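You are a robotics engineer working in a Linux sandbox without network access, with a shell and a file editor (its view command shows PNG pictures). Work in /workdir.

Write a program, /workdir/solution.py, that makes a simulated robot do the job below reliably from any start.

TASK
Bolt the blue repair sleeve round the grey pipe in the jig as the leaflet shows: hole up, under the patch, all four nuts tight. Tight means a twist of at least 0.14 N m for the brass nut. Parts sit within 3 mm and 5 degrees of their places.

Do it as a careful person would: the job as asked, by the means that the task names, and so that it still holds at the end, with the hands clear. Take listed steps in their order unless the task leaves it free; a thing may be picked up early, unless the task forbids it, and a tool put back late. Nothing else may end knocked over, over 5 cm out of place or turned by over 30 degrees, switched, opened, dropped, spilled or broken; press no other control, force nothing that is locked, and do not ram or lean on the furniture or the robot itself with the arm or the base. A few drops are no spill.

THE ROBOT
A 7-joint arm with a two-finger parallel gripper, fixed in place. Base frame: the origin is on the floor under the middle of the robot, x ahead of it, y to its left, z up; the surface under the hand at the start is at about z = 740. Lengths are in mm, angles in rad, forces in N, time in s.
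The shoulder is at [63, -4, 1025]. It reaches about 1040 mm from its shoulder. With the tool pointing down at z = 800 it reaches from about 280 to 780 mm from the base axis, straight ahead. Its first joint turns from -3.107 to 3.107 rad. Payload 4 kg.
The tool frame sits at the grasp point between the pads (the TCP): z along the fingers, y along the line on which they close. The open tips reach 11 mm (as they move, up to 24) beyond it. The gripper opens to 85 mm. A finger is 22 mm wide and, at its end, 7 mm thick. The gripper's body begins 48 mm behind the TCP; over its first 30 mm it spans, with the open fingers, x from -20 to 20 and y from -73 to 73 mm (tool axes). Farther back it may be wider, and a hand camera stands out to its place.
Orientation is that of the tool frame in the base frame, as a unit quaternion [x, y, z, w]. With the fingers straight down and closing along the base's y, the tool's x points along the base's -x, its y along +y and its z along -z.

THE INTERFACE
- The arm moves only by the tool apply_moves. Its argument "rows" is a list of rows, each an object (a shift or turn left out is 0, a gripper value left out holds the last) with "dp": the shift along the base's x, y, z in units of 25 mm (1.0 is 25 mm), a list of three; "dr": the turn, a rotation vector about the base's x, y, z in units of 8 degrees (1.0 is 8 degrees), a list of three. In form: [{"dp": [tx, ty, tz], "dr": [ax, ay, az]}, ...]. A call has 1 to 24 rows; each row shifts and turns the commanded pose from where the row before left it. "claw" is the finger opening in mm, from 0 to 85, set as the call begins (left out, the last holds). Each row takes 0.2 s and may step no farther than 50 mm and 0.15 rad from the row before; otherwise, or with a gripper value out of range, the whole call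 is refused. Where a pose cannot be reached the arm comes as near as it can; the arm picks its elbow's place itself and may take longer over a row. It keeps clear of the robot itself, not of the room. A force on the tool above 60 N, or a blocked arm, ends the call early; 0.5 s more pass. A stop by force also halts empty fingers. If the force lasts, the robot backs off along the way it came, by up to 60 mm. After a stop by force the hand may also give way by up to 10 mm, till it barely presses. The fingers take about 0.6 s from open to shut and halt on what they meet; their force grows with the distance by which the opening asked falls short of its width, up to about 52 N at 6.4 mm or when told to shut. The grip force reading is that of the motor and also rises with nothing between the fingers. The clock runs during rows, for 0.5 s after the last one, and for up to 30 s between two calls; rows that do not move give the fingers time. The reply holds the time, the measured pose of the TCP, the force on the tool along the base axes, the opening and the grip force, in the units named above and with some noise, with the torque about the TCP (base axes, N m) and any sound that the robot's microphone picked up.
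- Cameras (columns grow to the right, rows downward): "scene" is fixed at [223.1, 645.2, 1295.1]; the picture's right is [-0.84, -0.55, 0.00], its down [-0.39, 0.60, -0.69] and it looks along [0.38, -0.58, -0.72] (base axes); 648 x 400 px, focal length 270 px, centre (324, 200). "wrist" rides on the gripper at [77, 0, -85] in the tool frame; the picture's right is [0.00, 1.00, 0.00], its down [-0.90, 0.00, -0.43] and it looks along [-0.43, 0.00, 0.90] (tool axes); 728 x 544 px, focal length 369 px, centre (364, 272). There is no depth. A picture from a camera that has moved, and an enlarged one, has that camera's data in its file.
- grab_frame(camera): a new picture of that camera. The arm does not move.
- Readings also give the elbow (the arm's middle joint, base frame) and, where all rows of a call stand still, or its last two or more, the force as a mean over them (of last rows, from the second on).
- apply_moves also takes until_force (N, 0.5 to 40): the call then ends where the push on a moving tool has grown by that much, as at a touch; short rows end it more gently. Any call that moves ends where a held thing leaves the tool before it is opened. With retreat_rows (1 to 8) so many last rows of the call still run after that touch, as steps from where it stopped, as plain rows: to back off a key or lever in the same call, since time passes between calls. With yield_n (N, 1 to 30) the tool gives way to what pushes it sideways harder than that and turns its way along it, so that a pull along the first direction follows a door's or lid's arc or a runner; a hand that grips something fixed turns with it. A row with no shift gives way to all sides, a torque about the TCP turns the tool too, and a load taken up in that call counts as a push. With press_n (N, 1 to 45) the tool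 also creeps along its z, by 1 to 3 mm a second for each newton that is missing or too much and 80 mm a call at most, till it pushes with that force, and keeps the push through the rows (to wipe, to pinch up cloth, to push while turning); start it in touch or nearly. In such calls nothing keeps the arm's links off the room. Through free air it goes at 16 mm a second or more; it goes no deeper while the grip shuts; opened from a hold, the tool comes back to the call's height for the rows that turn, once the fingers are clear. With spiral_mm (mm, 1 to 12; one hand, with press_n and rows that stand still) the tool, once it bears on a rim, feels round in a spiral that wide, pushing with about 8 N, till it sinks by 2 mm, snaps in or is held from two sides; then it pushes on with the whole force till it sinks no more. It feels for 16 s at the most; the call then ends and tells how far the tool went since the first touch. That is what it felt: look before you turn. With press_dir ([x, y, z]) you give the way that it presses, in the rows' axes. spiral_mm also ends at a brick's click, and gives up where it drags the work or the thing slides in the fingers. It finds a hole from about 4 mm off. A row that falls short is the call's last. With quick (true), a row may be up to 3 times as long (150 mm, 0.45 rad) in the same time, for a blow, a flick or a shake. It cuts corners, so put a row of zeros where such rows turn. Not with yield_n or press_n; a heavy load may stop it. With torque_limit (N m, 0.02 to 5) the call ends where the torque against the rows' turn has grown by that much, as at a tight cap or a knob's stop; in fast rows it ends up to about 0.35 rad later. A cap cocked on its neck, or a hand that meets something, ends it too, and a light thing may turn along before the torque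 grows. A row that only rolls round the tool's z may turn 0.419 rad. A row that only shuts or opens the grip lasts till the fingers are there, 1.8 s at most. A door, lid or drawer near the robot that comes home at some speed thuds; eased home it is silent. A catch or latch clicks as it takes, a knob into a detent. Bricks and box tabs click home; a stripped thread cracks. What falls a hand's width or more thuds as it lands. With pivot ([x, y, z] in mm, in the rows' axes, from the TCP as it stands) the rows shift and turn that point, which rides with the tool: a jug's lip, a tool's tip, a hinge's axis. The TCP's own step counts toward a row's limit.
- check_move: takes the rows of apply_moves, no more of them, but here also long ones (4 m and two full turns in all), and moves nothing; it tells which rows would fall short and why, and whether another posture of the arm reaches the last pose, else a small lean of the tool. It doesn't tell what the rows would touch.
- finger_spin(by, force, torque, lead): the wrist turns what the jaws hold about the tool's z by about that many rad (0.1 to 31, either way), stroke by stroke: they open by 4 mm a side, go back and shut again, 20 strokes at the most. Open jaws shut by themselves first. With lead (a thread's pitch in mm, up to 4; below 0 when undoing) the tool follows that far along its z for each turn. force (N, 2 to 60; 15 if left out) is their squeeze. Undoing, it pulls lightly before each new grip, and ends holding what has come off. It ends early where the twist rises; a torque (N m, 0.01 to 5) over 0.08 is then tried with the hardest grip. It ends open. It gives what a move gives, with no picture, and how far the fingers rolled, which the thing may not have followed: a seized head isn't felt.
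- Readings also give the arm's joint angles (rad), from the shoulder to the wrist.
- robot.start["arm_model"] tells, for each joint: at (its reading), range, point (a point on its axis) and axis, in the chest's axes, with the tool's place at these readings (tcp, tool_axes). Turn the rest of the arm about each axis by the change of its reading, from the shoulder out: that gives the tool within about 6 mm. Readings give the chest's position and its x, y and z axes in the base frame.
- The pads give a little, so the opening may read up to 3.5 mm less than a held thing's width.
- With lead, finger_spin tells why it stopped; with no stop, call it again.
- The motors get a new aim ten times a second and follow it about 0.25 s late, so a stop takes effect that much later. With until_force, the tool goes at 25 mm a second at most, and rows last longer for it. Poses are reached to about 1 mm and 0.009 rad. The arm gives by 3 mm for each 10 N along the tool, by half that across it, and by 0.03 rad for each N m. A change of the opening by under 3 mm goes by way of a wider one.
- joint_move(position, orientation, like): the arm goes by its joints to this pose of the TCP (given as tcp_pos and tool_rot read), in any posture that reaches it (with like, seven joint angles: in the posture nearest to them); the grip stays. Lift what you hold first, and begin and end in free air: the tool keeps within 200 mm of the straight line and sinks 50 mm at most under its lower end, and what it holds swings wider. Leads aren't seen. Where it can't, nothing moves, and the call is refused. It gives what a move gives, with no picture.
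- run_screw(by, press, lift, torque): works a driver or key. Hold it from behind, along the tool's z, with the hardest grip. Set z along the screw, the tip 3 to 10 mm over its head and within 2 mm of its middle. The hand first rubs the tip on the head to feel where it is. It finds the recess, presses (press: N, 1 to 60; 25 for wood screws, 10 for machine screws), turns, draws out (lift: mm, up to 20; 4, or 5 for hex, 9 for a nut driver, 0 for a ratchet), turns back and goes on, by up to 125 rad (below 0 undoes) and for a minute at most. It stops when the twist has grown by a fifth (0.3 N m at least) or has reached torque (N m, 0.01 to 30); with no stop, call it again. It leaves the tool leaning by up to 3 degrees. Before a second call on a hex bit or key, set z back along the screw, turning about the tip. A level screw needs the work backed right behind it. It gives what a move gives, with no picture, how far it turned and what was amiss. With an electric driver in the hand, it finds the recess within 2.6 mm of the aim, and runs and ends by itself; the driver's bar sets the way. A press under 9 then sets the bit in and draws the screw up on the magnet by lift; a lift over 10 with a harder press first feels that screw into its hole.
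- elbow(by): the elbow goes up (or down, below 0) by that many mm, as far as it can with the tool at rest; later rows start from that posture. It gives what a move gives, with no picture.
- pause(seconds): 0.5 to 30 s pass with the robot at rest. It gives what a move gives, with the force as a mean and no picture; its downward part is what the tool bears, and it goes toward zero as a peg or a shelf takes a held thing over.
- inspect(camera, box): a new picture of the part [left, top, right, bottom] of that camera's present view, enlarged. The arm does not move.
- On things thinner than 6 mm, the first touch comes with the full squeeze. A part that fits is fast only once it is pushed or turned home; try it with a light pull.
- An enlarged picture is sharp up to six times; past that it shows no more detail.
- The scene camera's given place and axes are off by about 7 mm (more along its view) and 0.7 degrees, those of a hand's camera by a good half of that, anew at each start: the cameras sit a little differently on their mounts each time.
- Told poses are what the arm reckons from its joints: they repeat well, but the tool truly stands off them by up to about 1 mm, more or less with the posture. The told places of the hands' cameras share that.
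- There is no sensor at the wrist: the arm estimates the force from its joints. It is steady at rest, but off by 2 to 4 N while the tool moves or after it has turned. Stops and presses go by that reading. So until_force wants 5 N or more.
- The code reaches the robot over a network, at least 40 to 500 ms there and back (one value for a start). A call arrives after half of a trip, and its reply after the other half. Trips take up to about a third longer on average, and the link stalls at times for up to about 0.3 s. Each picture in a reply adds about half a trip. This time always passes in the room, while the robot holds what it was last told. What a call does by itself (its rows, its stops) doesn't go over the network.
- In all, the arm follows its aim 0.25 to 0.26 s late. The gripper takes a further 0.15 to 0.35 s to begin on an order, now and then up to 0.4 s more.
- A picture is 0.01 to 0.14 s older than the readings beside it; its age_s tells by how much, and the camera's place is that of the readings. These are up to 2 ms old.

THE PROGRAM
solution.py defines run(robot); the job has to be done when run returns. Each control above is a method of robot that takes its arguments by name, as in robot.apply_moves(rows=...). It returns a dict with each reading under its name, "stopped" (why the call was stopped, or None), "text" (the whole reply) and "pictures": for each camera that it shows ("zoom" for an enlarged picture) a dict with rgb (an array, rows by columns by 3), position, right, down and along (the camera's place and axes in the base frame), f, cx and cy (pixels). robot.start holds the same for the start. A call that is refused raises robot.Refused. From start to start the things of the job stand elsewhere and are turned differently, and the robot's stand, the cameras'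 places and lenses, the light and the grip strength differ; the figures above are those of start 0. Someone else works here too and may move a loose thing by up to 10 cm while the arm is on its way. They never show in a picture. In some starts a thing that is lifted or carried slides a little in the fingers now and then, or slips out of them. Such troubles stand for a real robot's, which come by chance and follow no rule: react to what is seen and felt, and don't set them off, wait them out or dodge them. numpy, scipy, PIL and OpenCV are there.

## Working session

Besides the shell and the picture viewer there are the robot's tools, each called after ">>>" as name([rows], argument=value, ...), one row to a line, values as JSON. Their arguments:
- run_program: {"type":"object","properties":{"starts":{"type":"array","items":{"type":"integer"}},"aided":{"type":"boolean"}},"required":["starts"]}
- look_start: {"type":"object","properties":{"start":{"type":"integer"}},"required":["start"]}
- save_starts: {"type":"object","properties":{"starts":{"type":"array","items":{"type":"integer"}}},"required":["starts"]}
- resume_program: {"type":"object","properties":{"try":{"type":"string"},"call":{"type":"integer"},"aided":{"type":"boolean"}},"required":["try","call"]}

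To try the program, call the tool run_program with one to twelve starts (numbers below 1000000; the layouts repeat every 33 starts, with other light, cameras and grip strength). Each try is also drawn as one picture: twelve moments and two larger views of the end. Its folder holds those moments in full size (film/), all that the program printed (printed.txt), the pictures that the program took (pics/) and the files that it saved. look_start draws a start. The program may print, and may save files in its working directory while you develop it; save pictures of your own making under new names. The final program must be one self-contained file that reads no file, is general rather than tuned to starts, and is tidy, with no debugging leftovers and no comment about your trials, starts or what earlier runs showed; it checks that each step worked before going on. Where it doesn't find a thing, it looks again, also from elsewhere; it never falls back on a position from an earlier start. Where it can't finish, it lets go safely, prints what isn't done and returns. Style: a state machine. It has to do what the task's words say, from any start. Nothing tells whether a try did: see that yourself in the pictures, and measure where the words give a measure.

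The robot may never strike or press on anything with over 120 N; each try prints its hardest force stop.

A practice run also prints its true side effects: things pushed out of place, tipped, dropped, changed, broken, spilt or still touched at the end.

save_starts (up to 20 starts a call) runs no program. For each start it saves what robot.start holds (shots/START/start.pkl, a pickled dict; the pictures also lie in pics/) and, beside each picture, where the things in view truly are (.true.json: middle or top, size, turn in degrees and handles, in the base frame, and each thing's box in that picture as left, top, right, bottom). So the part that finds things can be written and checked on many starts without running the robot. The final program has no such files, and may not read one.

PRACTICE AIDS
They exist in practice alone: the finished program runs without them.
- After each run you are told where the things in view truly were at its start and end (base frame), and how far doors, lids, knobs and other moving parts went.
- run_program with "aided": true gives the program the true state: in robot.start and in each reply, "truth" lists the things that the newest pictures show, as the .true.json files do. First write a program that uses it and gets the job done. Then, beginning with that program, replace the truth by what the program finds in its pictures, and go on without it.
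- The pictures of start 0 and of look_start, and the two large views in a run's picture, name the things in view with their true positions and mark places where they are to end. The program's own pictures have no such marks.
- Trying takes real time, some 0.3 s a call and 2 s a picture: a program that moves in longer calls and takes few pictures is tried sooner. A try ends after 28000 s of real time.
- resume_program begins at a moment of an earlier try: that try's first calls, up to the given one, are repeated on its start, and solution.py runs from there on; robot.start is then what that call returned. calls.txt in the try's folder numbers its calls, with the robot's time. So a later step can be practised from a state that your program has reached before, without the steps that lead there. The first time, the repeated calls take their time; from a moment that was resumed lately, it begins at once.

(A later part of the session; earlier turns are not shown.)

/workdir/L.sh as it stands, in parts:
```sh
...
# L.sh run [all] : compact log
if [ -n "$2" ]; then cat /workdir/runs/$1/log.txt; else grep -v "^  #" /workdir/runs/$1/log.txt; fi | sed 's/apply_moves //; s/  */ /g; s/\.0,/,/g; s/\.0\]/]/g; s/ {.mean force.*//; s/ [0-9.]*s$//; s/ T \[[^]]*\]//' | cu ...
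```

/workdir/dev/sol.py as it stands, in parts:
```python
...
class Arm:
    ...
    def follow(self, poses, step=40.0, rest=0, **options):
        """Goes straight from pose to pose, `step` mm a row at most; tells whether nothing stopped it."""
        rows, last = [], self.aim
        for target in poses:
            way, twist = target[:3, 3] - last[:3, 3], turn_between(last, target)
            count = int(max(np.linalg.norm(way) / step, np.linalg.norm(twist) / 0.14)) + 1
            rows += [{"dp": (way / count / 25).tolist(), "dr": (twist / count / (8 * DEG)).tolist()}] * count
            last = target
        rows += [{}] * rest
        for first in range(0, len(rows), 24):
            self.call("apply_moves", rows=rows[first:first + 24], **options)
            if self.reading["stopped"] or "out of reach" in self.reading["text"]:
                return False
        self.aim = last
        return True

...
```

>>> run_program(starts=[337,341,191,95,88,56,60,224], aided=true)

```text
start 337: the program ran to its end; ended at 1482 s after 435 calls; force stops 0; side effects: none; picture: runs/023_start337/film.png
truly, at the start (base frame, mm): studded lower shell middle [564.0, 184.0, 766.0], turned 1.0 degrees; holed grey pipe middle [523.0, 589.0, 768.0], turned -144.0 degrees; rubber patch middle [485.0, 555.0, 748.0], turned -90.0 degrees; arched upper shell middle [651.0, 157.0, 750.0], turned 164.0 degrees; thick washer middle [515.0, 440.0, 767.0], turned -90.0 degrees; thick washer middle [515.0, 400.0, 767.0], turned -90.0 degrees; thick washer middle [515.0, 360.0, 767.0], turned -90.0 degrees; thick washer middle [515.0, 320.0, 767.0], turned -90.0 degrees; brass nut middle [475.0, 440.0, 771.0], turned -90.0 degrees; brass nut middle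 [475.0, 400.0, 771.0], turned -90.0 degrees; brass nut middle [475.0, 360.0, 771.0], turned -90.0 degrees; brass nut middle [475.0, 320.0, 771.0], turned -90.0 degrees; tee socket wrench middle [745.0, 185.0, 808.0], turned -90.0 degrees; wrench block middle [745.0, 185.0, 760.0], turned -90.0 degrees; peg board middle [495.0, 380.0, 755.0], turned -90.0 degrees
truly, at the end (base frame, mm): studded lower shell middle [655.0, 380.0, 776.0], turned 90.0 degrees; holed grey pipe middle [655.0, 380.0, 772.0], turned -90.0 degrees; rubber patch middle [655.0, 382.0, 780.0], turned -90.0 degrees; arched upper shell middle [655.0, 379.0, 782.0], turned 90.0 degrees; thick washer middle [685.0, 396.0, 793.0], turned -165.0 degrees; thick washer middle [625.0, 363.0, 793.0], turned -87.0 degrees; thick washer middle [685.0, 363.0, 793.0], turned -97.0 degrees; thick washer middle [625.0, 397.0, 793.0], turned -85.0 degrees; brass nut middle [685.0, 397.0, 800.0], turned -160.0 degrees; brass nut middle [624.0, 363.0, 800.0], turned 50.0 degrees; brass nut middle [685.0, 363.0, 800.0], turned 36.0 degrees; brass nut middle [624.0, 397.0, 800.0], turned 66.0 degrees; tee socket wrench middle [745.0, 185.0, 808.0], turned -90.0 degrees; peg board middle [495.0, 380.0, 755.0], turned -90.0 degrees; sleeve leaflet middle [904.0, 380.0, 873.0], turned -90.0 degrees; wrench block middle [745.0, 185.0, 760.0], turned -90.0 degrees
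The sleeve is bolted on.

start 341: the program ran to its end; ended at 1374 s after 430 calls; force stops 0; side effects: none; picture: runs/023_start341/film.png
truly, at the start (base frame, mm): studded lower shell middle [396.0, 1.0, 766.0], turned -145.0 degrees; holed grey pipe middle [504.0, 405.0, 758.0], turned -83.0 degrees; rubber patch middle [391.0, 310.0, 748.0], turned 150.0 degrees; arched upper shell middle [539.0, -9.0, 750.0], turned -112.0 degrees; thick washer middle [462.0, 231.0, 767.0], turned -88.0 degrees; thick washer middle [463.0, 191.0, 767.0], turned -88.0 degrees; thick washer middle [464.0, 151.0, 767.0], turned -88.0 degrees; thick washer middle [465.0, 111.0, 767.0], turned -88.0 degrees; brass nut middle [422.0, 230.0, 771.0], turned -88.0 degrees; brass nut middle [423.0, 190.0, 771.0], turned -88.0 degrees; brass nut middle [424.0, 150.0, 771.0], turned -88.0 degrees; brass nut middle [425.0, 110.0, 771.0], turned -88.0 degrees; tee socket wrench middle [650.0, 19.0, 808.0], turned -94.0 degrees; wrench block middle [650.0, 19.0, 760.0], turned -94.0 degrees; peg board middle [444.0, 171.0, 755.0], turned -88.0 degrees
truly, at the end (base frame, mm): studded lower shell middle [555.0, 180.0, 776.0], turned -90.0 degrees; holed grey pipe middle [555.0, 179.0, 772.0], turned -90.0 degrees; rubber patch middle [555.0, 181.0, 780.0], turned 90.0 degrees; arched upper shell middle [555.0, 179.0, 782.0], turned -90.0 degrees; thick washer middle [585.0, 197.0, 793.0], turned -83.0 degrees; thick washer middle [525.0, 163.0, 793.0], turned -97.0 degrees; thick washer middle [585.0, 162.0, 793.0], turned -90.0 degrees; thick washer middle [525.0, 197.0, 793.0], turned -83.0 degrees; brass nut middle [586.0, 197.0, 800.0], turned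 51.0 degrees; brass nut middle [525.0, 163.0, 800.0], turned 65.0 degrees; brass nut middle [586.0, 163.0, 800.0], turned 67.0 degrees; brass nut middle [525.0, 197.0, 800.0], turned 81.0 degrees; tee socket wrench middle [650.0, 19.0, 808.0], turned -94.0 degrees; peg board middle [444.0, 171.0, 755.0], turned -88.0 degrees; wrench block middle [650.0, 19.0, 760.0], turned -94.0 degrees; pipe rest middle [516.0, 368.0, 752.0], turned 21.0 degrees
The sleeve is bolted on.

start 191: the program ran to its end; ended at 1611 s after 496 calls; force stops 0; side effects: none; picture: runs/023_start191/film.png
truly, at the start (base frame, mm): studded lower shell middle [540.0, 180.0, 766.0], turned -8.0 degrees; holed grey pipe middle [602.0, 430.0, 753.0], turned 91.0 degrees; rubber patch middle [633.0, 414.0, 748.0], turned -79.0 degrees; arched upper shell middle [677.0, 136.0, 750.0], turned -64.0 degrees; thick washer middle [568.0, 438.0, 767.0], turned -88.0 degrees; thick washer middle [570.0, 398.0, 767.0], turned -88.0 degrees; thick washer middle [571.0, 358.0, 767.0], turned -88.0 degrees; thick washer middle [572.0, 318.0, 767.0], turned -88.0 degrees; brass nut middle [528.0, 437.0, 771.0], turned -88.0 degrees; brass nut middle [530.0, 397.0, 771.0], turned -88.0 degrees; brass nut middle [531.0, 357.0, 771.0], turned -88.0 degrees; brass nut middle [532.0, 317.0, 771.0], turned -88.0 degrees
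truly, at the end (base frame, mm): studded lower shell middle [705.0, 331.0, 776.0], turned -90.0 degrees; holed grey pipe middle [705.0, 329.0, 772.0], turned -90.0 degrees; arched upper shell middle [705.0, 331.0, 782.0], turned -89.0 degrees; thick washer middle [735.0, 347.0, 793.0], turned 15.0 degrees; thick washer middle [675.0, 314.0, 793.0], turned -100.0 degrees; thick washer middle [735.0, 314.0, 793.0], turned -117.0 degrees; thick washer middle [674.0, 348.0, 793.0], turned -94.0 degrees; brass nut middle [736.0, 348.0, 800.0], turned -55.0 degrees; brass nut middle [675.0, 314.0, 800.0], turned 51.0 degrees; brass nut middle [736.0, 314.0, 800.0], turned 52.0 degrees; brass nut middle [675.0, 348.0, 800.0], turned 66.0 degrees; tee socket wrench middle [799.0, 179.0, 808.0], turned -93.0 degrees; wrench block middle [799.0, 179.0, 760.0], turned -93.0 degrees; peg board middle [550.0, 378.0, 755.0], turned -88.0 degrees; pipe rest middle [710.0, 530.0, 752.0], turned 0.0 degrees; sleeve leaflet middle [985.0, 337.0, 873.0], turned -101.0 degrees
upper_shell: the fingers met something on their way to the upper shell
The sleeve is bolted on.

start 95: the program ran to its end; ended at 2103 s after 909 calls; force stops 0; side effects: none; picture: runs/023_start95/film.png
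truly, at the start (base frame, mm): studded lower shell middle [545.0, 77.0, 766.0], turned -38.0 degrees; holed grey pipe middle [538.0, 490.0, 768.0], turned 103.0 degrees; rubber patch middle [523.0, 476.0, 748.0], turned 21.0 degrees; arched upper shell middle [660.0, 102.0, 750.0], turned 87.0 degrees; thick washer middle [602.0, 329.0, 767.0], turned -105.0 degrees; thick washer middle [591.0, 290.0, 767.0], turned -105.0 degrees; thick washer middle [581.0, 251.0, 767.0], turned -105.0 degrees; thick washer middle [571.0, 213.0, 767.0], turned -105.0 degrees; brass nut middle [563.0, 339.0, 771.0], turned -105.0 degrees; brass nut middle [543.0, 262.0, 771.0], turned -105.0 degrees; brass nut middle [532.0, 223.0, 771.0], turned -105.0 degrees; peg board middle [567.0, 276.0, 755.0], turned -105.0 degrees; tee socket wrench middle [750.0, 96.0, 808.0], turned -92.0 degrees; wrench block middle [750.0, 96.0, 760.0], turned -92.0 degrees
truly, at the end (base frame, mm): studded lower shell middle [705.0, 280.0, 776.0], turned -90.0 degrees; holed grey pipe middle [705.0, 278.0, 772.0], turned -90.0 degrees; rubber patch middle [705.0, 277.0, 780.0], turned 90.0 degrees; arched upper shell middle [705.0, 280.0, 782.0], turned 90.0 degrees; thick washer middle [735.0, 298.0, 793.0], turned -86.0 degrees; thick washer middle [675.0, 263.0, 793.0], turned -112.0 degrees; thick washer middle [736.0, 264.0, 793.0], turned -35.0 degrees; thick washer middle [675.0, 297.0, 793.0], turned -105.0 degrees; brass nut middle [736.0, 297.0, 800.0], turned 80.0 degrees; brass nut middle [675.0, 263.0, 800.0], turned 35.0 degrees; brass nut middle [736.0, 263.0, 800.0], turned 53.0 degrees; brass nut middle [675.0, 297.0, 800.0], turned 50.0 degrees; tee socket wrench middle [750.0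, 96.0, 808.0], turned -92.0 degrees; wrench block middle [750.0, 96.0, 760.0], turned -92.0 degrees; peg board middle [567.0, 276.0, 755.0], turned -105.0 degrees; pipe rest middle [710.0, 480.0, 752.0], turned 0.0 degrees
centre_patch: the pipe is not in its seat
centre_patch: the pipe is not in its seat
centre_patch: the patch does not come to the middle
centre_patch: the patch does not come to the middle
centre_patch: the patch does not come to the middle
Not done: the last checks

start 88: the program ran to its end; ended at 1318 s after 392 calls; force stops 0; side effects: none; picture: runs/023_start88/film.png
truly, at the start (base frame, mm): studded lower shell middle [530.0, 231.0, 766.0], turned 24.0 degrees; holed grey pipe middle [591.0, 619.0, 753.0], turned -174.0 degrees; rubber patch middle [436.0, 520.0, 748.0], turned -8.0 degrees; arched upper shell middle [700.0, 424.0, 750.0], turned 97.0 degrees; thick washer middle [437.0, 402.0, 767.0], turned -93.0 degrees; thick washer middle [435.0, 362.0, 767.0], turned -93.0 degrees; thick washer middle [433.0, 322.0, 767.0], turned -93.0 degrees; thick washer middle [430.0, 282.0, 767.0], turned -93.0 degrees; brass nut middle [397.0, 404.0, 771.0], turned -93.0 degrees; brass nut middle [395.0, 364.0, 771.0], turned -93.0 degrees; brass nut middle [393.0, 324.0, 771.0], turned -93.0 degrees; brass nut middle [391.0, 284.0, 771.0], turned -93.0 degrees; tee socket wrench middle [716.0, 196.0, 808.0], turned -97.0 degrees
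truly, at the end (base frame, mm): studded lower shell middle [605.0, 381.0, 776.0], turned 90.0 degrees; holed grey pipe middle [605.0, 379.0, 772.0], turned 90.0 degrees; arched upper shell middle [604.0, 381.0, 782.0], turned 91.0 degrees; thick washer middle [575.0, 364.0, 793.0], turned -124.0 degrees; thick washer middle [635.0, 398.0, 793.0], turned -111.0 degrees; thick washer middle [574.0, 397.0, 793.0], turned -97.0 degrees; thick washer middle [635.0, 364.0, 793.0], turned -100.0 degrees; brass nut middle [574.0, 364.0, 800.0], turned 48.0 degrees; brass nut middle [635.0, 398.0, 800.0], turned 49.0 degrees; brass nut middle [574.0, 398.0, 800.0], turned 51.0 degrees; brass nut middle [635.0, 364.0, 800.0], turned 52.0 degrees; tee socket wrench middle [716.0, 196.0, 808.0], turned -97.0 degrees; pipe rest middle [610.0, 579.0, 752.0], turned 1.0 degrees; wrench block middle [716.0, 196.0, 760.0], turned -97.0 degrees; peg board middle [414.0, 343.0, 755.0], turned -93.0 degrees; sleeve leaflet middle [887.0, 463.0, 873.0], turned -97.0 degrees
lower_shell: the arm stopped (stopped in row 7: the held thing left the tool; the commanded pose is now the measured one)
nuts: the nut 3 has left the fingers
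The sleeve is bolted on.

start 56: the program ran to its end; ended at 1492 s after 483 calls; force stops 0; side effects: none; picture: runs/023_start56/film.png
truly, at the start (base frame, mm): studded lower shell middle [459.0, -5.0, 766.0], turned -5.0 degrees; holed grey pipe middle [543.0, 322.0, 760.0], turned -175.0 degrees; rubber patch middle [433.0, 332.0, 748.0], turned -78.0 degrees; arched upper shell middle [575.0, -24.0, 750.0], turned 0.0 degrees; thick washer middle [491.0, 251.0, 767.0], turned -72.0 degrees; thick washer middle [504.0, 213.0, 767.0], turned -72.0 degrees; thick washer middle [517.0, 175.0, 767.0], turned -72.0 degrees; thick washer middle [529.0, 137.0, 767.0], turned -72.0 degrees; brass nut middle [453.0, 239.0, 771.0], turned -72.0 degrees; brass nut middle [466.0, 201.0, 771.0], turned -72.0 degrees; brass nut middle [479.0, 163.0, 771.0], turned -72.0 degrees; brass nut middle [491.0, 125.0, 771.0], turned -72.0 degrees; tee socket wrench middle [656.0, 3.0, 808.0], turned -99.0 degrees; peg board middle [491.0, 188.0, 755.0], turned -72.0 degrees; wrench block middle [656.0, 3.0, 760.0], turned -99.0 degrees
truly, at the end (base frame, mm): studded lower shell middle [605.0, 181.0, 776.0], turned 90.0 degrees; holed grey pipe middle [605.0, 181.0, 772.0], turned 90.0 degrees; arched upper shell middle [606.0, 180.0, 782.0], turned 90.0 degrees; thick washer middle [635.0, 198.0, 793.0], turned -80.0 degrees; thick washer middle [574.0, 163.0, 793.0], turned -76.0 degrees; thick washer middle [635.0, 163.0, 793.0], turned -107.0 degrees; thick washer middle [574.0, 198.0, 793.0], turned -50.0 degrees; brass nut middle [636.0, 198.0, 800.0], turned 65.0 degrees; brass nut middle [575.0, 164.0, 800.0], turned 79.0 degrees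; brass nut middle [636.0, 164.0, 800.0], turned 81.0 degrees; brass nut middle [575.0, 198.0, 800.0], turned 98.0 degrees; tee socket wrench middle [656.0, 3.0, 808.0], turned -99.0 degrees; peg board middle [491.0, 188.0, 755.0], turned -72.0 degrees; wrench block middle [656.0, 3.0, 760.0], turned -99.0 degrees; sleeve leaflet middle [861.0, 206.0, 873.0], turned -94.0 degrees; pipe rest middle [610.0, 380.0, 752.0], turned 0.0 degrees
patch: the patch has left the fingers
The sleeve is bolted on.

start 60: the program ran to its end; ended at 1444 s after 479 calls; force stops 0; side effects: none; picture: runs/023_start60/film.png
truly, at the start (base frame, mm): studded lower shell middle [484.0, 145.0, 766.0], turned 134.0 degrees; holed grey pipe middle [595.0, 463.0, 753.0], turned 9.0 degrees; rubber patch middle [566.0, 275.0, 748.0], turned 134.0 degrees; arched upper shell middle [598.0, 140.0, 750.0], turned 161.0 degrees; thick washer middle [488.0, 367.0, 767.0], turned -85.0 degrees; thick washer middle [492.0, 328.0, 767.0], turned -85.0 degrees; thick washer middle [496.0, 288.0, 767.0], turned -85.0 degrees; thick washer middle [500.0, 248.0, 767.0], turned -85.0 degrees; brass nut middle [448.0, 364.0, 771.0], turned -85.0 degrees; brass nut middle [452.0, 324.0, 771.0], turned -85.0 degrees; brass nut middle [456.0, 284.0, 771.0], turned -85.0 degrees; brass nut middle [460.0, 244.0, 771.0], turned -85.0 degrees; peg board middle [474.0, 306.0, 755.0], turned -85.0 degrees; tee socket wrench middle [751.0, 127.0, 808.0], turned -85.0 degrees
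truly, at the end (base frame, mm): studded lower shell middle [655.0, 331.0, 776.0], turned 90.0 degrees; holed grey pipe middle [655.0, 330.0, 772.0], turned -90.0 degrees; arched upper shell middle [655.0, 331.0, 782.0], turned 91.0 degrees; thick washer middle [685.0, 347.0, 793.0], turned -83.0 degrees; thick washer middle [625.0, 313.0, 793.0], turned -89.0 degrees; thick washer middle [685.0, 313.0, 793.0], turned -100.0 degrees; thick washer middle [625.0, 347.0, 793.0], turned -83.0 degrees; brass nut middle [685.0, 348.0, 800.0], turned 49.0 degrees; brass nut middle [624.0, 313.0, 800.0], turned 66.0 degrees; brass nut middle [685.0, 314.0, 800.0], turned 66.0 degrees; brass nut middle [624.0, 347.0, 800.0], turned 66.0 degrees; tee socket wrench middle [751.0, 127.0, 808.0], turned -85.0 degrees; sleeve leaflet middle [912.0, 325.0, 873.0], turned -94.0 degrees; peg board middle [474.0, 306.0, 755.0], turned -85.0 degrees; pipe rest middle [660.0, 530.0, 752.0], turned 0.0 degrees; wrench block middle [751.0, 127.0, 760.0], turned -85.0 degrees
upper_shell: the arm stopped (stopped in row 9: the held thing left the tool; the commanded pose is now the measured one)
The sleeve is bolted on.

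start 224: the program ran to its end; ended at 1512 s after 421 calls; force stops 0; side effects: none; picture: runs/023_start224/film.png
truly, at the start (base frame, mm): studded lower shell middle [540.0, 180.0, 766.0], turned -8.0 degrees; holed grey pipe middle [602.0, 430.0, 753.0], turned 91.0 degrees; rubber patch middle [633.0, 414.0, 748.0], turned -79.0 degrees; arched upper shell middle [677.0, 136.0, 750.0], turned -64.0 degrees; thick washer middle [568.0, 438.0, 767.0], turned -88.0 degrees; thick washer middle [570.0, 398.0, 767.0], turned -88.0 degrees; thick washer middle [571.0, 358.0, 767.0], turned -88.0 degrees; thick washer middle [572.0, 318.0, 767.0], turned -88.0 degrees; brass nut middle [528.0, 437.0, 771.0], turned -88.0 degrees; brass nut middle [530.0, 397.0, 771.0], turned -88.0 degrees; brass nut middle [531.0, 357.0, 771.0], turned -88.0 degrees; brass nut middle [532.0, 317.0, 771.0], turned -88.0 degrees; peg board middle [550.0, 377.0, 755.0], turned -88.0 degrees; tee socket wrench middle [799.0, 179.0, 808.0], turned -93.0 degrees; wrench block middle [799.0, 179.0, 760.0], turned -93.0 degrees
truly, at the end (base frame, mm): studded lower shell middle [705.0, 330.0, 776.0], turned -90.0 degrees; holed grey pipe middle [705.0, 329.0, 772.0], turned -90.0 degrees; arched upper shell middle [704.0, 331.0, 782.0], turned -89.0 degrees; thick washer middle [734.0, 347.0, 793.0], turned 14.0 degrees; thick washer middle [675.0, 313.0, 793.0], turned -96.0 degrees; thick washer middle [735.0, 313.0, 793.0], turned -126.0 degrees; thick washer middle [674.0, 347.0, 793.0], turned -90.0 degrees; brass nut middle [735.0, 347.0, 800.0], turned -61.0 degrees; brass nut middle [674.0, 313.0, 800.0], turned 50.0 degrees; brass nut middle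 [735.0, 313.0, 800.0], turned 52.0 degrees; brass nut middle [674.0, 347.0, 800.0], turned 67.0 degrees; tee socket wrench middle [799.0, 179.0, 808.0], turned -93.0 degrees; wrench block middle [799.0, 179.0, 760.0], turned -93.0 degrees; peg board middle [550.0, 377.0, 755.0], turned -88.0 degrees; pipe rest middle [710.0, 530.0, 752.0], turned 0.0 degrees; sleeve leaflet middle [985.0, 337.0, 873.0], turned -101.0 degrees
nuts: the nut 4 is not on its stud
The sleeve is bolted on.
```

```bash
cd /workdir; for s in 337 341 191 88 56 60 224 95; do echo == $s; grep -h -E "MOUTH|TUCKED|SEAM|INJECT|FINAL|pipe is not" runs/023_start$s/log.txt | uniq | sed "s/[(',)]//g; s/\.0\b//g; s/ d=[0-9.]*//" | cut -c1-120 | head -34; done
```

```text
== 337
INJECT patch off 3.9519709666388096
SEAM 7.5 truth [655 379 772] -90 tilt 7 #361
SEAM -1 truth [655 379 772] -90 tilt 0 #376
MOUTH 1 4.4 -0.8 truth [patch 4 3  pipe -1 0 shell 0 0] #380
TUCKED [ pipe [655 380 772] 5 patch [655 381 780] 1 shell [654 379 782] 0]
SEAM -5 truth [655 380 772] -90 tilt 5 #402
SEAM 0 truth [655 380 772] -90 tilt 1 #417
MOUTH 1 1.8 0.3 truth [patch 2 3  pipe 0 1 shell -1 0] #421
MOUTH -1 -2 0.6 truth [patch -2 3  pipe -0 1 shell 1 0] #426
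FINAL [shell 0  pipe 1 patch 3 shell 0]
== 341
INJECT patch off 2.601667846597262
SEAM 8 truth [555 179 772] -90 tilt 8 #367
SEAM -1 truth [555 180 772] -90 tilt 1 #382
MOUTH 1 3.4 0.2 truth [patch 3 3  pipe 0 1 shell 0 0] #386
TUCKED [ pipe [555 179 772] 2 patch [555 181 780] 1 shell [555 179 782] 0]
SEAM -2.5 truth [555 179 772] -90 tilt 2 #408
MOUTH 1 0.6 -1.4 truth [patch 1 1  pipe -1 2 shell -1 0] #412
MOUTH -1 -2 2.3 truth [patch -1 1  pipe 1 2 shell 1 0] #417
FINAL [shell 0  pipe 2 patch 1 shell 0]
== 191
INJECT patch off -3.48171046655669
SEAM 7.5 truth [705 330 772] -90 tilt 8 #416
SEAM 0.5 truth [705 329 772] -90 tilt 0 #431
MOUTH 1 -1 -1 truth [patch -2 3  pipe -1 0 shell 0 0] #435
MOUTH -1 2.8 1.4 truth [patch 2 3  pipe 1 0 shell -0 0] #440
TUCKED [ pipe [705 330 772] 7 patch [705 329 780] 2 shell [705 331 782] 0]
SEAM 7 truth [705 330 772] -90 tilt 7 #463
SEAM 0.5 truth [705 329 772] -90 tilt 1 #478
MOUTH 1 -1.3 -0.7 truth [patch -1 3  pipe -1 1 shell 1 0] #482
MOUTH -1 1.5 1 truth [patch 1 3  pipe 1 1 shell -1 0] #487
FINAL [shell 0  pipe 1 patch 3 shell 0]
== 88
INJECT patch off 3.735063174119451
SEAM -7 truth [605 379 772] 90 tilt 8 #359
SEAM 0 truth [605 379 772] 90 tilt 0 #374
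MOUTH 1 2.2 -0.8 truth [patch 1 3  pipe -1 0 shell 1 0] #378
MOUTH -1 -2 1.6 truth [patch -1 3  pipe 1 0 shell -1 0] #383
FINAL [shell 0  pipe 0 patch 3 shell 0]
== 56
INJECT patch off -3.2852986032200557
SEAM 7.5 truth [605 179 772] 90 tilt 8 #416
SEAM -0.5 truth [605 180 772] 90 tilt 1 #431
MOUTH 1 -1.9 -0.1 truth [patch -4 3  pipe 0 1 shell 0 0] #435
MOUTH -1 3.9 0.9 truth [patch 4 3  pipe -0 1 shell -0 0] #440
TUCKED [ pipe [605 181 772] 0 patch [605 178 780] 3 shell [606 180 782] 0]
SEAM 0.5 truth [605 181 772] 90 tilt 0 #463
MOUTH 1 -2 0.7 truth [patch -2 3  pipe 1 0 shell 0 0] #467
MOUTH -1 2.5 -0.4 truth [patch 2 3  pipe -1 0 shell -0 0] #472
FINAL [shell 0  pipe 0 patch 3 shell 0]
== 60
INJECT patch off -3.8074244521720977
SEAM 7.5 truth [655 329 772] -90 tilt 8 #367
SEAM 0 truth [655 330 772] -90 tilt 0 #382
MOUTH 1 -2 0.8 truth [patch -3 3  pipe 0 0 shell 0 0] #386
MOUTH -1 3.9 1.7 truth [patch 3 3  pipe -0 0 shell -0 0] #391
TUCKED [ pipe [655 331 772] 1 patch [655 329 780] 2 shell [655 331 782] 0]
SEAM 2 truth [655 331 772] -90 tilt 1 #414
SEAM 0.5 truth [655 329 772] -90 tilt 0 #429
MOUTH 1 -1.3 -0.7 truth [patch -3 3  pipe -1 0 shell 1 0] #433
MOUTH -1 3.7 1.7 truth [patch 3 3  pipe 1 0 shell -1 0] #438
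TUCKED [ pipe [655 330 772] 2 patch [654 329 780] 2 shell [655 331 782] 0]
SEAM 2.5 truth [655 330 772] -90 tilt 2 #461
MOUTH 1 -2 0.6 truth [patch -1 2  pipe 0 2 shell 1 0] #465
MOUTH -1 2.2 0.6 truth [patch 1 2  pipe -0 2 shell -1 0] #470
FINAL [shell 0  pipe 2 patch 2 shell 0]
== 224
INJECT patch off 2.529082837220194
SEAM 7.5 truth [705 329 772] -90 tilt 8 #388
SEAM 0 truth [705 329 772] -90 tilt 0 #403
MOUTH 1 2.5 -0.7 truth [patch 2 3  pipe -1 0 shell 1 0] #407
MOUTH -1 0.5 1 truth [patch -2 3  pipe 1 0 shell -1 0] #412
FINAL [shell 0  pipe 0 patch 3 shell 0]
== 95
INJECT patch off -2.6848533223722866
SEAM -8 truth [705 279 772] -90 tilt 7 #539
SEAM 0 truth [705 279 772] -90 tilt 1 #554
MOUTH 1 -1 -1 truth [patch -4 3  pipe -1 1 shell 0 0] #558
MOUTH -1 4.6 0.9 truth [patch 4 3  pipe 1 1 shell -0 0] #563
TUCKED [ pipe [705 281 772] 7 patch [705 278 780] 2 shell [705 280 782] 0]
SEAM 3.5 truth [705 281 772] -90 tilt 7 #586
SEAM -3.5 truth [705 278 772] -90 tilt 1 #601
SEAM 1 truth [705 281 772] -90 tilt 4 #625
SEAM 3.5 truth [705 278 772] -90 tilt 2 #640
MOUTH -1 3.3 -1.2 truth [patch 2 3  pipe -0 1 shell -0 0] #662
TUCKED [ pipe [705 282 772] 2 patch [705 280 780] 2 shell [705 280 782] 0]
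SEAM -1 truth [705 282 772] -90 tilt 2 #685
TROUBLE the pipe is not in its seat
SEAM -3.5 truth [705 282 772] -90 tilt 2 #694
SEAM 4 truth [705 278 772] -90 tilt 7 #709
SEAM -1.5 truth [705 282 772] -90 tilt 3 #733
MOUTH 1 -2 0 truth [patch 0 2  pipe 2 3 shell 0 0] #737
TROUBLE the pipe is not in its seat
SEAM -1.5 truth [705 282 772] -90 tilt 3 #750
SEAM 1 truth [705 281 772] -90 tilt 4 #774
SEAM -2.5 truth [705 281 772] -90 tilt 3 #798
SEAM 3 truth [705 278 772] -90 tilt 6 #813
MOUTH 1 -1.9 -0.1 truth [patch -4 0  pipe -2 6 shell 0 0] #817
MOUTH -1 4.8 -0.1 truth [patch 4 0  pipe 2 6 shell -0 0] #822
TUCKED [ pipe [705 279 772] 8 patch [705 279 780] 0 shell [705 280 782] 0]
SEAM 4.5 truth [705 279 772] -90 tilt 8 #852
SEAM -0.5 truth [705 278 772] -90 tilt 4 #867
MOUTH 1 -1.4 -0.6 truth [patch -3 2  pipe -2 4 shell 0 0] #871
MOUTH -1 3.8 1.6 truth [patch 3 2  pipe 2 4 shell -0 0] #876
SEAM 1 truth [705 278 772] -90 tilt 4 #883
MOUTH 1 -1.7 -0.3 truth [patch -3 2  pipe -2 4 shell 0 0] #887
MOUTH -1 3.5 1.3 truth [patch 3 2  pipe 2 4 shell -0 0] #892
SEAM 1 truth [705 278 772] -90 tilt 4 #899
```

```bash
cd /workdir; grep -h -E "CONFIRM jig|CONFIRM pipe|^CAL|TUCK$" runs/023_start95/log.txt | sed "s/ yaw [-0-9.]* tilt [0-9.]*//; s/[(',)]//g; s/ d=[0-9.]*//; s/ [0-9.]*s$//; s/CONFIRM //" | cut -c1-120 | head -48; for s in 337 341 191 88 56 60 224; do grep -h -E "CONFIRM jig" runs/023_start$s/log.txt | awk '{printf "%s %s %s %s; ",$4,$5,$6,$7}'; echo; done
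```

```text
CAL [707.0 281.3 740.4] 0.57 mount [3.71 0.29 3.78] [-0.26  0.08 -0.39]
CAL [706.8 281.0 741.1] 0.64 mount [3.37 0.2  3.9 ] [-0.26  0.2  -0.51]
pipe True 0.58 [539.2 490.8 768.5] off [-0.11 -0.09  0.23] truth [538.0 490.0 768.0] 103 tilt 10 #80
pipe True 0.62 [706.7 284.5 773.5] off [-0.06  3.52  0.  ] truth [705.0 281.0 772.0] -90 tilt 7 #94
pipe True 0.63 [706.8 284.3 773.6] off [ 0.13 -0.16  0.07] truth [705.0 281.0 772.0] -90 tilt 7 #96
pipe True 0.51 [706.2 283.0 773.5] off [-0.57  1.98  0.01] truth [705.0 263.0 780.0] -90 tilt 9 #124
jig True 0.57 [706.7 280.9 740.9] off [-0.11 -0.11 -0.19]  #126
pipe True 0.43 [705.9 279.6 773.5] off [-0.71 -1.29  0.18] truth [705.0 263.0 780.0] -90 tilt 9 #127
pipe True 0.42 [705.7 279.9 773.4] off [-0.28  0.33 -0.03] truth [705.0 263.0 780.0] -90 tilt 9 #130
pipe True 0.44 [708.1 278.4 773.1] off [ 1.44 -2.52 -0.16] truth [702.0 264.0 780.0] -92 tilt 37 #138
jig True 0.54 [706.8 280.9 740.8] off [ 0.11  0.   -0.14]  #140
pipe True 0.40 [705.0 280.1 773.2] off [-1.81 -0.73  0.09] truth [702.0 264.0 780.0] -92 tilt 37 #141
pipe True 0.37 [704.2 280.5 773.2] off [-0.75  0.36 -0.  ] truth [702.0 264.0 780.0] -92 tilt 37 #144
pipe True 0.43 [708.1 278.7 772.9] off [ 1.31 -2.21 -0.26] truth [703.0 265.0 780.0] -92 tilt 68 #152
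jig True 0.54 [706.6 281.1 740.8] off [-0.15  0.2   0.07]  #154
pipe True 0.42 [704.8 282.9 773.4] off [-1.83  1.81  0.18] truth [703.0 265.0 780.0] -92 tilt 68 #155
pipe True 0.39 [704.1 278.4 773.2] off [-0.73 -4.49 -0.18] truth [703.0 265.0 780.0] -92 tilt 68 #158
pipe True 0.43 [707.4 278.5 773.6] off [ 0.82 -2.61  0.37] truth [702.0 268.0 780.0] -92 tilt 98 #166
jig True 0.54 [706.6 281.3 740.9] off [0.   0.23 0.1 ]  #168
pipe True 0.41 [704.6 283.1 773.2] off [-2.07  1.81 -0.12] truth [702.0 268.0 780.0] -92 tilt 98 #169
pipe True 0.39 [703.0 279.7 773.3] off [-1.55 -3.38  0.05] truth [702.0 268.0 780.0] -92 tilt 98 #172
pipe True 0.41 [707.4 277.9 773.0] off [ 0.77 -3.44 -0.3 ] truth [702.0 269.0 780.0] -92 tilt 127 #180
jig True 0.55 [706.7 281.0 740.8] off [ 0.1  -0.28 -0.16]  #182
pipe True 0.39 [704.5 281.6 773.2] off [-2.24  0.54  0.02] truth [702.0 269.0 780.0] -92 tilt 127 #183
pipe True 0.40 [702.7 279.7 773.1] off [-1.73 -1.9  -0.03] truth [702.0 269.0 780.0] -92 tilt 127 #186
pipe True 0.41 [707.4 277.0 772.8] off [ 0.72 -4.03 -0.36] truth [702.0 271.0 780.0] -92 tilt 157 #194
jig True 0.53 [706.6 281.0 741.1] off [-0.16 -0.02  0.3 ]  #196
pipe True 0.38 [704.0 280.2 773.6] off [-2.55 -0.78  0.18] truth [702.0 271.0 780.0] -92 tilt 157 #197
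pipe True 0.38 [702.5 275.1 773.6] off [-1.48 -5.16 -0.07] truth [702.0 271.0 780.0] -92 tilt 157 #200
pipe True 0.40 [707.3 277.8 773.1] off [ 0.7  -3.27 -0.36] truth [703.0 278.0 779.0] -91 tilt 171 #208
jig True 0.53 [706.4 281.3 740.9] off [-0.17  0.24 -0.18]  #210
pipe True 0.37 [704.1 281.3 773.4] off [-2.32  0.03  0.1 ] truth [703.0 278.0 779.0] -91 tilt 171 #211
pipe True 0.41 [702.6 278.1 773.5] off [-1.46 -3.19  0.1 ] truth [703.0 278.0 779.0] -91 tilt 171 #214
pipe True 0.72 [705.9 282.4 773.3] off [-0.44  1.13 -0.01] truth [705.0 280.0 772.0] -90 tilt 145 #222
jig True 0.59 [706.5 281.0 741.1] off [ 0.07 -0.27  0.25]  #224
pipe True 0.70 [706.1 282.1 773.4] off [-0.31  1.1  -0.1 ] truth [705.0 280.0 772.0] -90 tilt 145 #225
pipe True 0.69 [706.4 282.3 773.6] off [0.23 0.16 0.18] truth [705.0 280.0 772.0] -90 tilt 145 #228
pipe True 0.70 [706.0 280.9 773.5] off [-0.42 -0.13 -0.  ] truth [705.0 279.0 772.0] -90 tilt 113 #236
jig True 0.62 [706.4 280.9 740.8] off [-0.01 -0.13 -0.34]  #238
pipe True 0.69 [706.6 280.5 773.2] off [ 0.11 -0.35  0.01] truth [705.0 279.0 772.0] -90 tilt 113 #239
pipe True 0.68 [706.6 280.0 773.2] off [ 0.05 -0.49  0.  ] truth [705.0 279.0 772.0] -90 tilt 113 #242
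pipe True 0.71 [706.0 281.6 773.4] off [-0.4   0.74  0.19] truth [705.0 280.0 772.0] -90 tilt 82 #250
jig True 0.63 [706.6 280.9 740.7] off [ 0.16  0.02 -0.1 ]  #252
pipe True 0.69 [706.8 281.2 772.9] off [ 0.15  0.29 -0.18] truth [705.0 280.0 772.0] -90 tilt 82 #253
pipe True 0.66 [706.7 281.3 772.9] off [-0.09  0.16 -0.  ] truth [705.0 280.0 772.0] -90 tilt 82 #256
pipe True 0.71 [706.4 280.9 773.0] off [-0.2  -0.01 -0.14] truth [705.0 279.0 772.0] -90 tilt 52 #264
jig True 0.62 [706.6 281.0 740.7] off [0.01 0.13 0.  ]  #266
pipe True 0.68 [706.8 280.9 773.1] off [ 0.17 -0.16 -0.  ] truth [705.0 279.0 772.0] -90 tilt 52 #267
0.59 [653.4 380.1 739.6]; 0.60 [653.5 380.1 739.8]; 0.62 [653.5 380.2 739.7]; 0.62 [653.5 380.0 739.8]; 0.60 [653.7 379.8 739.4]; 0.63 [653.3 380.1 739.5]; 0.62 [653.5 380.2 739.5]; 0.57 [653.8 380.0 739.4]; 0.58 [653.2 379.9 739.4]; 
0.58 [556.0 178.4 740.3]; 0.60 [556.3 178.3 740.1]; 0.59 [556.4 178.1 740.0]; 0.59 [556.1 178.3 740.0]; 0.62 [556.2 178.4 740.1]; 0.62 [556.2 178.5 740.1]; 0.62 [556.3 178.7 740.1]; 0.61 [556.3 178.4 740.2]; 0.62 [556.4 178.6 740.1]; 0.59 [556.2 178.6 739.8]; 
0.61 [703.3 330.6 739.8]; 0.61 [703.4 330.5 739.9]; 0.61 [703.6 330.6 739.8]; 0.60 [703.3 330.5 739.8]; 0.61 [703.1 330.5 739.7]; 0.60 [703.4 330.5 739.7]; 0.62 [703.1 330.5 739.7]; 0.63 [703.4 330.5 739.4]; 0.61 [703.5 330.5 739.7]; 0.61 [703.2 330.7 740.0]; 0.63 [703.2 330.4 739.9]; 0.63 [703.9 330.4 739.6]; 
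0.62 [604.7 379.1 739.4]; 0.61 [604.8 379.1 739.4]; 0.65 [605.0 379.4 739.5]; 0.66 [604.6 379.3 739.3]; 0.61 [605.0 379.1 739.1]; 0.62 [605.2 379.1 739.3]; 
0.65 [604.1 179.8 740.0]; 0.65 [603.8 179.9 739.9]; 0.63 [604.0 179.4 740.0]; 0.64 [604.0 179.6 739.8]; 0.63 [604.1 179.6 740.3]; 0.62 [603.9 179.5 739.8]; 0.61 [604.0 179.7 739.7]; 0.65 [603.9 179.4 740.0]; 0.61 [603.9 179.6 740.0]; 0.60 [604.1 179.8 739.8]; 
0.64 [655.0 329.4 740.1]; 0.63 [655.1 329.3 740.0]; 0.62 [655.2 329.0 740.2]; 0.65 [655.1 329.5 740.2]; 0.66 [655.3 329.5 740.0]; 0.62 [655.2 329.4 740.1]; 0.60 [655.1 329.6 740.6]; 0.65 [655.0 329.6 740.2]; 0.64 [655.1 329.6 740.2]; 0.61 [655.2 329.4 740.2]; 0.61 [654.9 329.5 740.4]; 0.66 [655.1 329.4 740.2]; 0.62 [655.2 329.4 740.0]; 0.59 [654.9 329.5 740.5]; 
0.64 [705.3 328.5 739.1]; 0.62 [705.4 329.0 739.5]; 0.62 [705.6 328.9 739.4]; 0.65 [705.3 328.6 739.3]; 0.63 [705.2 329.0 739.5]; 0.65 [705.5 328.9 739.3]; 0.60 [705.6 329.0 739.4]; 0.58 [705.3 328.9 739.4]; 
```

```bash
cd /workdir; f=runs/023_start95/log.txt; sed -n '/#80 /,/#125 /p' $f | grep -v "inspect\|grab_frame" | sed "s/[(',)]//g; s/ {mean force.*//; s/ T \[[^]]*\]//; s/apply_moves//; s/ [0-9.]*s$//" | cut -c1-170 | head -70
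```

```text
CONFIRM pipe True 0.58 [539.2 490.8 768.5] yaw 103.5 tilt 8.4 off [-0.11 -0.09  0.23] truth [538.0 490.0 768.0] 103 tilt 10 d=1.5 #80
PLAN pipe 0.9s hold [-52.31  -0.    19.03] z [-0.03  0.   -1.  ] w 26.8 op 34.8 cost 4 goal [706.8 281.0 773.5] yaw -89.8 tilt 0.0
  #81  {rows: 3 claw: 34.8} t 183.1 [546.6 451.3 840.0] F [1.2 -1.5 -0.8] w 34.9 0.1  
  #82  {rows: 10 until_force: 10} t 185.7 [548.7 442.7 795.0] F [-1.4 0.2 0.4] w 34.9 0.1  
  #83  {rows: 3 claw: 18.8} t 187.8 [549.6 443.6 795.6] F [-1.1 1.2 0.6] w 26.3 46.1 
  #84  {rows: 3} t 189.0 [549.7 443.1 811.7] F [-0.5 -0.6 -1.3] w 26.3 45.5  
HOLD pipe [0.62 0.62] moved [-0.27 -0.25 -0.15] [ 0.   -0.17  0.4 ] [539.9 490.8 784.5] yaw 103.1 tilt 8.3 truth [539.0 490.0 783.0] 103 tilt 10 d=1.2 #85
  #86  {rows: 24} t 195.0 [681.0 350.5 851.7] F [-1.7 0.7 -0.9] w 26.3 46.0  
  #87  {rows: 7} t 197.0 [704.9 333.8 827.1] F [-1.5 -2.5 -1.5] w 26.3 45.5  
HOLD pipe [0.61 0.64] moved [ 0.06 -0.04 -0.13] [ 0.   -0.16 -0.13] [706.7 281.6 807.1] yaw -89.7 tilt 1.3 truth [705.0 281.0 806.0] -90 tilt 7 d=1.8 #88
  #89  {rows: 3} t 198.9 [704.9 334.0 811.8] F [-1.6 -0.6 1.8] w 26.3 45.6  
  #90  {rows: 4 until_force: 8} t 200.3 [704.9 334.0 793.8] F [-1.0 -0.6 -2.1] w 26.3 45.6  
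HOLD pipe [0.62 0.64] moved [ 0.01  0.09 -0.05] [ 0.   -0.07 -0.04] [706.6 281.8 774.1] yaw -89.7 tilt 0.2 truth [705.0 281.0 773.0] -90 tilt 6 d=1.8 #91
  #92  {rows: 3 claw: 34.8} t 202.7 [704.9 333.9 793.9] F [-0.2 0.4 -1.9] w 34.6 0.1 
  #93  {rows: 6} t 204.5 [705.6 331.6 848.7] F [1.9 1.3 -0.5] w 34.6 0.0  
CONFIRM pipe True 0.62 [706.7 284.5 773.5] yaw -89.8 tilt 0.1 off [-0.06  3.52  0.  ] truth [705.0 281.0 772.0] -90 tilt 7 d=3.9 #94
PLAN pipe 0.9s hold [-47.31  -0.    19.03] z [-0.03  0.   -1.  ] w 26.8 op 34.8 cost 5 goal [706.8 281.0 773.5] yaw -89.8 tilt 0.0
  #95  {rows: 6 claw: 54.8} t 207.7 [705.5 330.6 848.3] F [0.5 -0.9 -1.4] w 55.1 0.1  
CONFIRM pipe True 0.63 [706.8 284.3 773.6] yaw -89.7 tilt 0.1 off [ 0.13 -0.16  0.07] truth [705.0 281.0 772.0] -90 tilt 7 d=3.8 #96
PLAN pipe 0.8s hold [-47.31  -0.    19.03] z [-0.03  0.   -1.  ] w 26.8 op 34.8 cost 5 goal [706.8 281.0 773.5] yaw -89.8 tilt 0.0
  #97  {rows: 3 claw: 34.8} t 210.2 [705.5 329.7 837.3] F [-1.1 -1.5 -1.6] w 34.6 0.1  
  #98  {rows: 9 until_force: 10} t 212.5 [705.9 332.2 792.2] F [2.1 0.1 -0.1] w 34.6 0.1  
  #99  {rows: 3 claw: 18.8} t 214.6 [705.9 332.2 792.7] F [1.7 0.5 0.4] w 26.3 46.3 
  #100  {rows: 3} t 216.1 [705.5 332.2 809.0] F [2.1 1.2 -1.3] w 26.3 45.9  
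HOLD pipe [0.51 0.64] moved [ 0.89 -0.27 -2.49] [ 0.13 -9.85 -0.05] [706.8 285.0 792.4] yaw -89.6 tilt 9.8 truth [705.0 281.0 788.0] -90 tilt 9 d=4.4 #101
  #102  {rows: 7} t 218.9 [705.7 324.4 831.6] F [1.3 0.3 -1.6] w 26.3 45.9  
HOLD pipe [0.57 0.64] moved [1.27 0.55 3.01] [ 0.26  0.87 -0.28] [707.6 282.9 804.6] yaw -89.2 tilt 0.9 truth [705.0 277.0 802.0] -90 tilt 14 d=6.4 #103
  #104  {rows: 3} t 220.7 [705.0 323.7 817.8] F [3.7 4.1 -0.9] w 26.3 46.1  
  #105  {rows: 4 until_force: 8} t 222.1 [704.7 325.4 803.3] F [-0.8 3.1 4.6] w 26.3 45.9  
HOLD pipe [0.68 0.64] moved [ 0.17 -0.1   0.02] [-0.    0.02  0.17] [706.6 283.3 777.1] yaw -89.8 tilt 0.6 truth [705.0 277.0 779.0] -90 tilt 11 d=6.5 #106
  #107  {rows: 3} t 224.1 [705.2 324.3 814.9] F [-2.9 0.9 -0.6] w 26.3 45.8  
HOLD pipe [0.66 0.67] moved [0.68 0.18 0.08] [-0.   0.1  0.4] [707.0 282.8 788.4] yaw -90.2 tilt 0.2 truth [705.0 276.0 790.0] -90 tilt 11 d=7.1 #108
  #109  {rows: 1} t 225.7 [703.9 324.1 816.8] F [-1.4 2.0 -2.2] w 26.3 46.0  
  #110  {rows: 4 until_force: 8} t 227.1 [703.7 325.6 803.1] F [0.0 5.4 2.5] w 26.3 45.9  
HOLD pipe [0.63 0.66] moved [ 0.33 -0.   -0.02] [-0.   -0.02  0.1 ] [705.9 284.0 777.0] yaw -90.0 tilt 0.5 truth [704.0 277.0 779.0] -90 tilt 10 d=7.3 #111
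  #112  {rows: 3} t 229.2 [704.0 324.2 814.0] F [-0.6 4.0 0.0] w 26.3 45.3  
HOLD pipe [0.66 0.73] moved [10.98 -0.29 -1.87] [-0.7   5.82 -0.54] [705.4 293.8 791.6] yaw -89.6 tilt 6.1 truth [704.0 276.0 790.0] -90 tilt 10 d=17.8 #113
  #114  {rows: 2} t 230.9 [704.1 326.0 811.7] F [-2.7 16.1 -2.0] w 26.3 46.2  
  #115  {rows: 4 until_force: 8} t 232.3 [704.0 327.0 805.9] F [1.8 3.3 -0.8] w 26.3 46.0 stopped in row 4: the force on the tool changed by as much as was asked; the com
     TEXT 
HOLD pipe [0.71 0.71] moved [-0.16 -0.08 -0.01] [-0.   -0.01  0.41] [705.2 294.4 786.3] yaw -89.8 tilt 1.0 truth [704.0 277.0 785.0] -90 tilt 9 d=17.4 #116
  #117  {rows: 2} t 234.1 [703.6 326.6 811.4] F [2.7 0.3 -1.6] w 26.3 46.1  
HOLD pipe [0.71 0.71] moved [0.35 0.07 0.05] [-0.    0.08  0.03] [705.2 294.4 792.2] yaw -89.8 tilt 0.9 truth [704.0 277.0 791.0] -90 tilt 9 d=17.5 #118
  #119  {rows: 3} t 236.1 [704.1 312.6 811.6] F [0.6 0.5 0.6] w 26.3 46.1  
  #120  {rows: 4 until_force: 8} t 237.6 [704.6 313.3 797.5] F [0.6 -1.7 2.6] w 26.3 46.0  
HOLD pipe [0.7  0.69] moved [2.4  0.37 4.05] [-0.93  1.56 -1.02] [706.5 283.2 774.7] yaw -89.0 tilt 1.4 truth [704.0 263.0 781.0] -90 tilt 9 d=20.3 #121
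  #122  {rows: 3 claw: 34.8} t 240.4 [704.6 313.2 797.5] F [2.8 -1.6 0.6] w 35.3 0.1 
  #123  {rows: 6} t 242.2 [704.2 308.5 847.9] F [1.2 -1.9 -0.1] w 35.3 0.1  
CONFIRM pipe True 0.51 [706.2 283.0 773.5] yaw -90.2 tilt 0.0 off [-0.57  1.98  0.01] truth [705.0 263.0 780.0] -90 tilt 9 d=20.0 #124
===== hole_up 242.2 #124
  #125  {rows: 7 claw: 60.0} t 244.8 [705.4 232.4 848.9] F [0.8 -0.7 -1.1] w 60.5 0.1  
```

```bash
cd /workdir; f=runs/023_start95/log.txt; sed -n '/#552 /,/#700 /p' $f | grep -E "CONFIRM|TUCK$|^HOLD|^PLAN" | sed "s/ yaw [-0-9.]* tilt [0-9.]*//; s/[(',)]//g; s/ d=[0-9.]*//; s/ [0-9.]*s$//; s/CONFIRM //; s/ off \[[^]]*\]//" | cut -c1-110 | head -50
```

```text
pipe True 0.64 [706.5 280.4 772.9] truth [705.0 279.0 772.0] -90 tilt 1 #552
jig True 0.62 [707.0 280.4 740.3]  #556
pipe True 0.53 [706.6 279.5 772.6] truth [705.0 279.0 772.0] -90 tilt 1 #557
jig True 0.61 [706.7 280.7 740.9]  #561
pipe True 0.55 [706.5 279.8 773.2] truth [705.0 279.0 772.0] -90 tilt 1 #562
PLAN pipe 0.1s hold [-53.    -1.63  18.59] z [ 0.    0.09 -1.  ] w 26.8 op 34.8 cost 9 goal [706.7 279.2 773.2
pipe True 0.43 [706.3 280.1 773.2] truth [705.0 279.0 772.0] -90 tilt 1 #565
PLAN pipe 0.0s hold [-53.    -1.63  18.59] z [ 0.    0.09 -1.  ] w 26.8 op 34.8 cost 9 goal [706.7 279.2 773.2
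pipe True 0.69 [706.6 278.6 773.3] truth [705.0 279.0 772.0] -90 tilt 2 #573
TUCK
jig True 0.54 [706.9 281.3 741.0]  #583
pipe True 0.58 [706.6 283.0 773.2] truth [705.0 281.0 772.0] -90 tilt 7 #584
PLAN pipe 0.1s hold [-53.     0.    18.66] z [ 0. -0. -1.] w 26.8 op 34.8 cost 7 goal [706.9 281.3 773.2]
pipe True 0.38 [707.1 282.3 773.2] truth [705.0 281.0 772.0] -90 tilt 7 #588
PLAN pipe 0.1s hold [-53.     0.    18.66] z [ 0. -0. -1.] w 26.8 op 34.8 cost 7 goal [706.9 281.3 773.2]
pipe True 0.56 [706.8 280.3 773.2] truth [705.0 278.0 772.0] -90 tilt 1 #596
jig False 0.27 [707.0 280.9 741.1]  #598
pipe True 0.57 [706.6 280.3 773.2] truth [705.0 278.0 772.0] -90 tilt 1 #599
PLAN pipe 0.1s hold [-53.     0.    18.66] z [ 0. -0. -1.] w 26.8 op 34.8 cost 7 goal [706.9 281.3 773.2]
pipe False 0.32 [707.0 280.9 773.2] truth [705.0 278.0 772.0] -90 tilt 1 #603
PLAN pipe 0.1s hold [53.    1.63 18.59] z [ 0.   -0.09 -1.  ] w 26.8 op 34.8 cost 8 goal [706.9 281.3 773.2]
pipe True 0.71 [707.0 278.3 772.7] truth [705.0 278.0 772.0] -90 tilt 1 #611
PLAN pipe 0.0s hold [53.    1.63 18.59] z [ 0.   -0.09 -1.  ] w 26.8 op 34.8 cost 8 goal [706.9 281.3 773.2]
pipe True 0.62 [707.0 279.8 773.2] truth [705.0 281.0 772.0] -90 tilt 4 #619
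jig False 0.40 [707.3 282.1 740.9]  #622
pipe True 0.58 [706.9 283.6 773.2] truth [705.0 281.0 772.0] -90 tilt 4 #623
PLAN pipe 0.1s hold [-53.     0.    18.66] z [ 0. -0. -1.] w 26.8 op 34.8 cost 6 goal [706.9 281.3 773.2]
pipe True 0.43 [707.7 286.3 773.2] truth [705.0 281.0 772.0] -90 tilt 4 #627
PLAN pipe 0.0s hold [-53.     0.    18.66] z [ 0. -0. -1.] w 26.8 op 34.8 cost 6 goal [706.9 281.3 773.2]
pipe True 0.59 [706.6 280.1 773.2] truth [705.0 278.0 772.0] -90 tilt 2 #635
jig False 0.38 [707.5 282.0 740.9]  #637
pipe True 0.58 [706.9 280.1 773.2] truth [705.0 278.0 772.0] -90 tilt 2 #638
PLAN pipe 0.0s hold [-53.     0.    18.66] z [ 0. -0. -1.] w 26.8 op 34.8 cost 7 goal [706.9 281.3 773.2]
pipe False 0.33 [707.3 281.4 773.2] truth [705.0 278.0 772.0] -90 tilt 2 #642
PLAN pipe 0.1s hold [53.    1.63 18.59] z [ 0.   -0.09 -1.  ] w 26.8 op 34.8 cost 9 goal [706.9 281.3 773.2]
pipe True 0.71 [706.9 278.3 772.7] truth [705.0 278.0 772.0] -90 tilt 2 #650
PLAN pipe 0.1s hold [53.    1.63 18.59] z [ 0.   -0.09 -1.  ] w 26.8 op 34.8 cost 9 goal [706.9 281.3 773.2]
pipe True 0.44 [706.9 282.4 773.2] truth [705.0 280.0 772.0] -90 tilt 1 #658
jig False 0.26 [707.3 281.9 740.8]  #660
pipe True 0.51 [706.6 282.4 773.2] truth [705.0 280.0 772.0] -90 tilt 1 #661
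PLAN pipe 0.1s hold [-53.    -1.63  18.59] z [ 0.    0.09 -1.  ] w 26.8 op 34.8 cost 9 goal [706.9 279.8 773.2
pipe True 0.40 [705.8 281.2 773.2] truth [705.0 280.0 772.0] -90 tilt 1 #664
PLAN pipe 0.0s hold [-53.    -1.63  18.59] z [ 0.    0.09 -1.  ] w 26.8 op 34.8 cost 9 goal [706.9 279.8 773.2
pipe True 0.58 [706.8 280.8 773.2] truth [705.0 281.0 772.0] -90 tilt 1 #672
TUCK
jig False 0.33 [707.5 281.4 740.5]  #682
pipe True 0.40 [706.6 281.5 773.2] truth [705.0 282.0 772.0] -90 tilt 2 #683
jig False 0.23 [706.2 281.1 740.7]  #687
pipe False 0.34 [705.5 280.5 773.4] truth [705.0 282.0 772.0] -90 tilt 2 #688
jig False 0.33 [707.4 281.5 740.5]  #691
```

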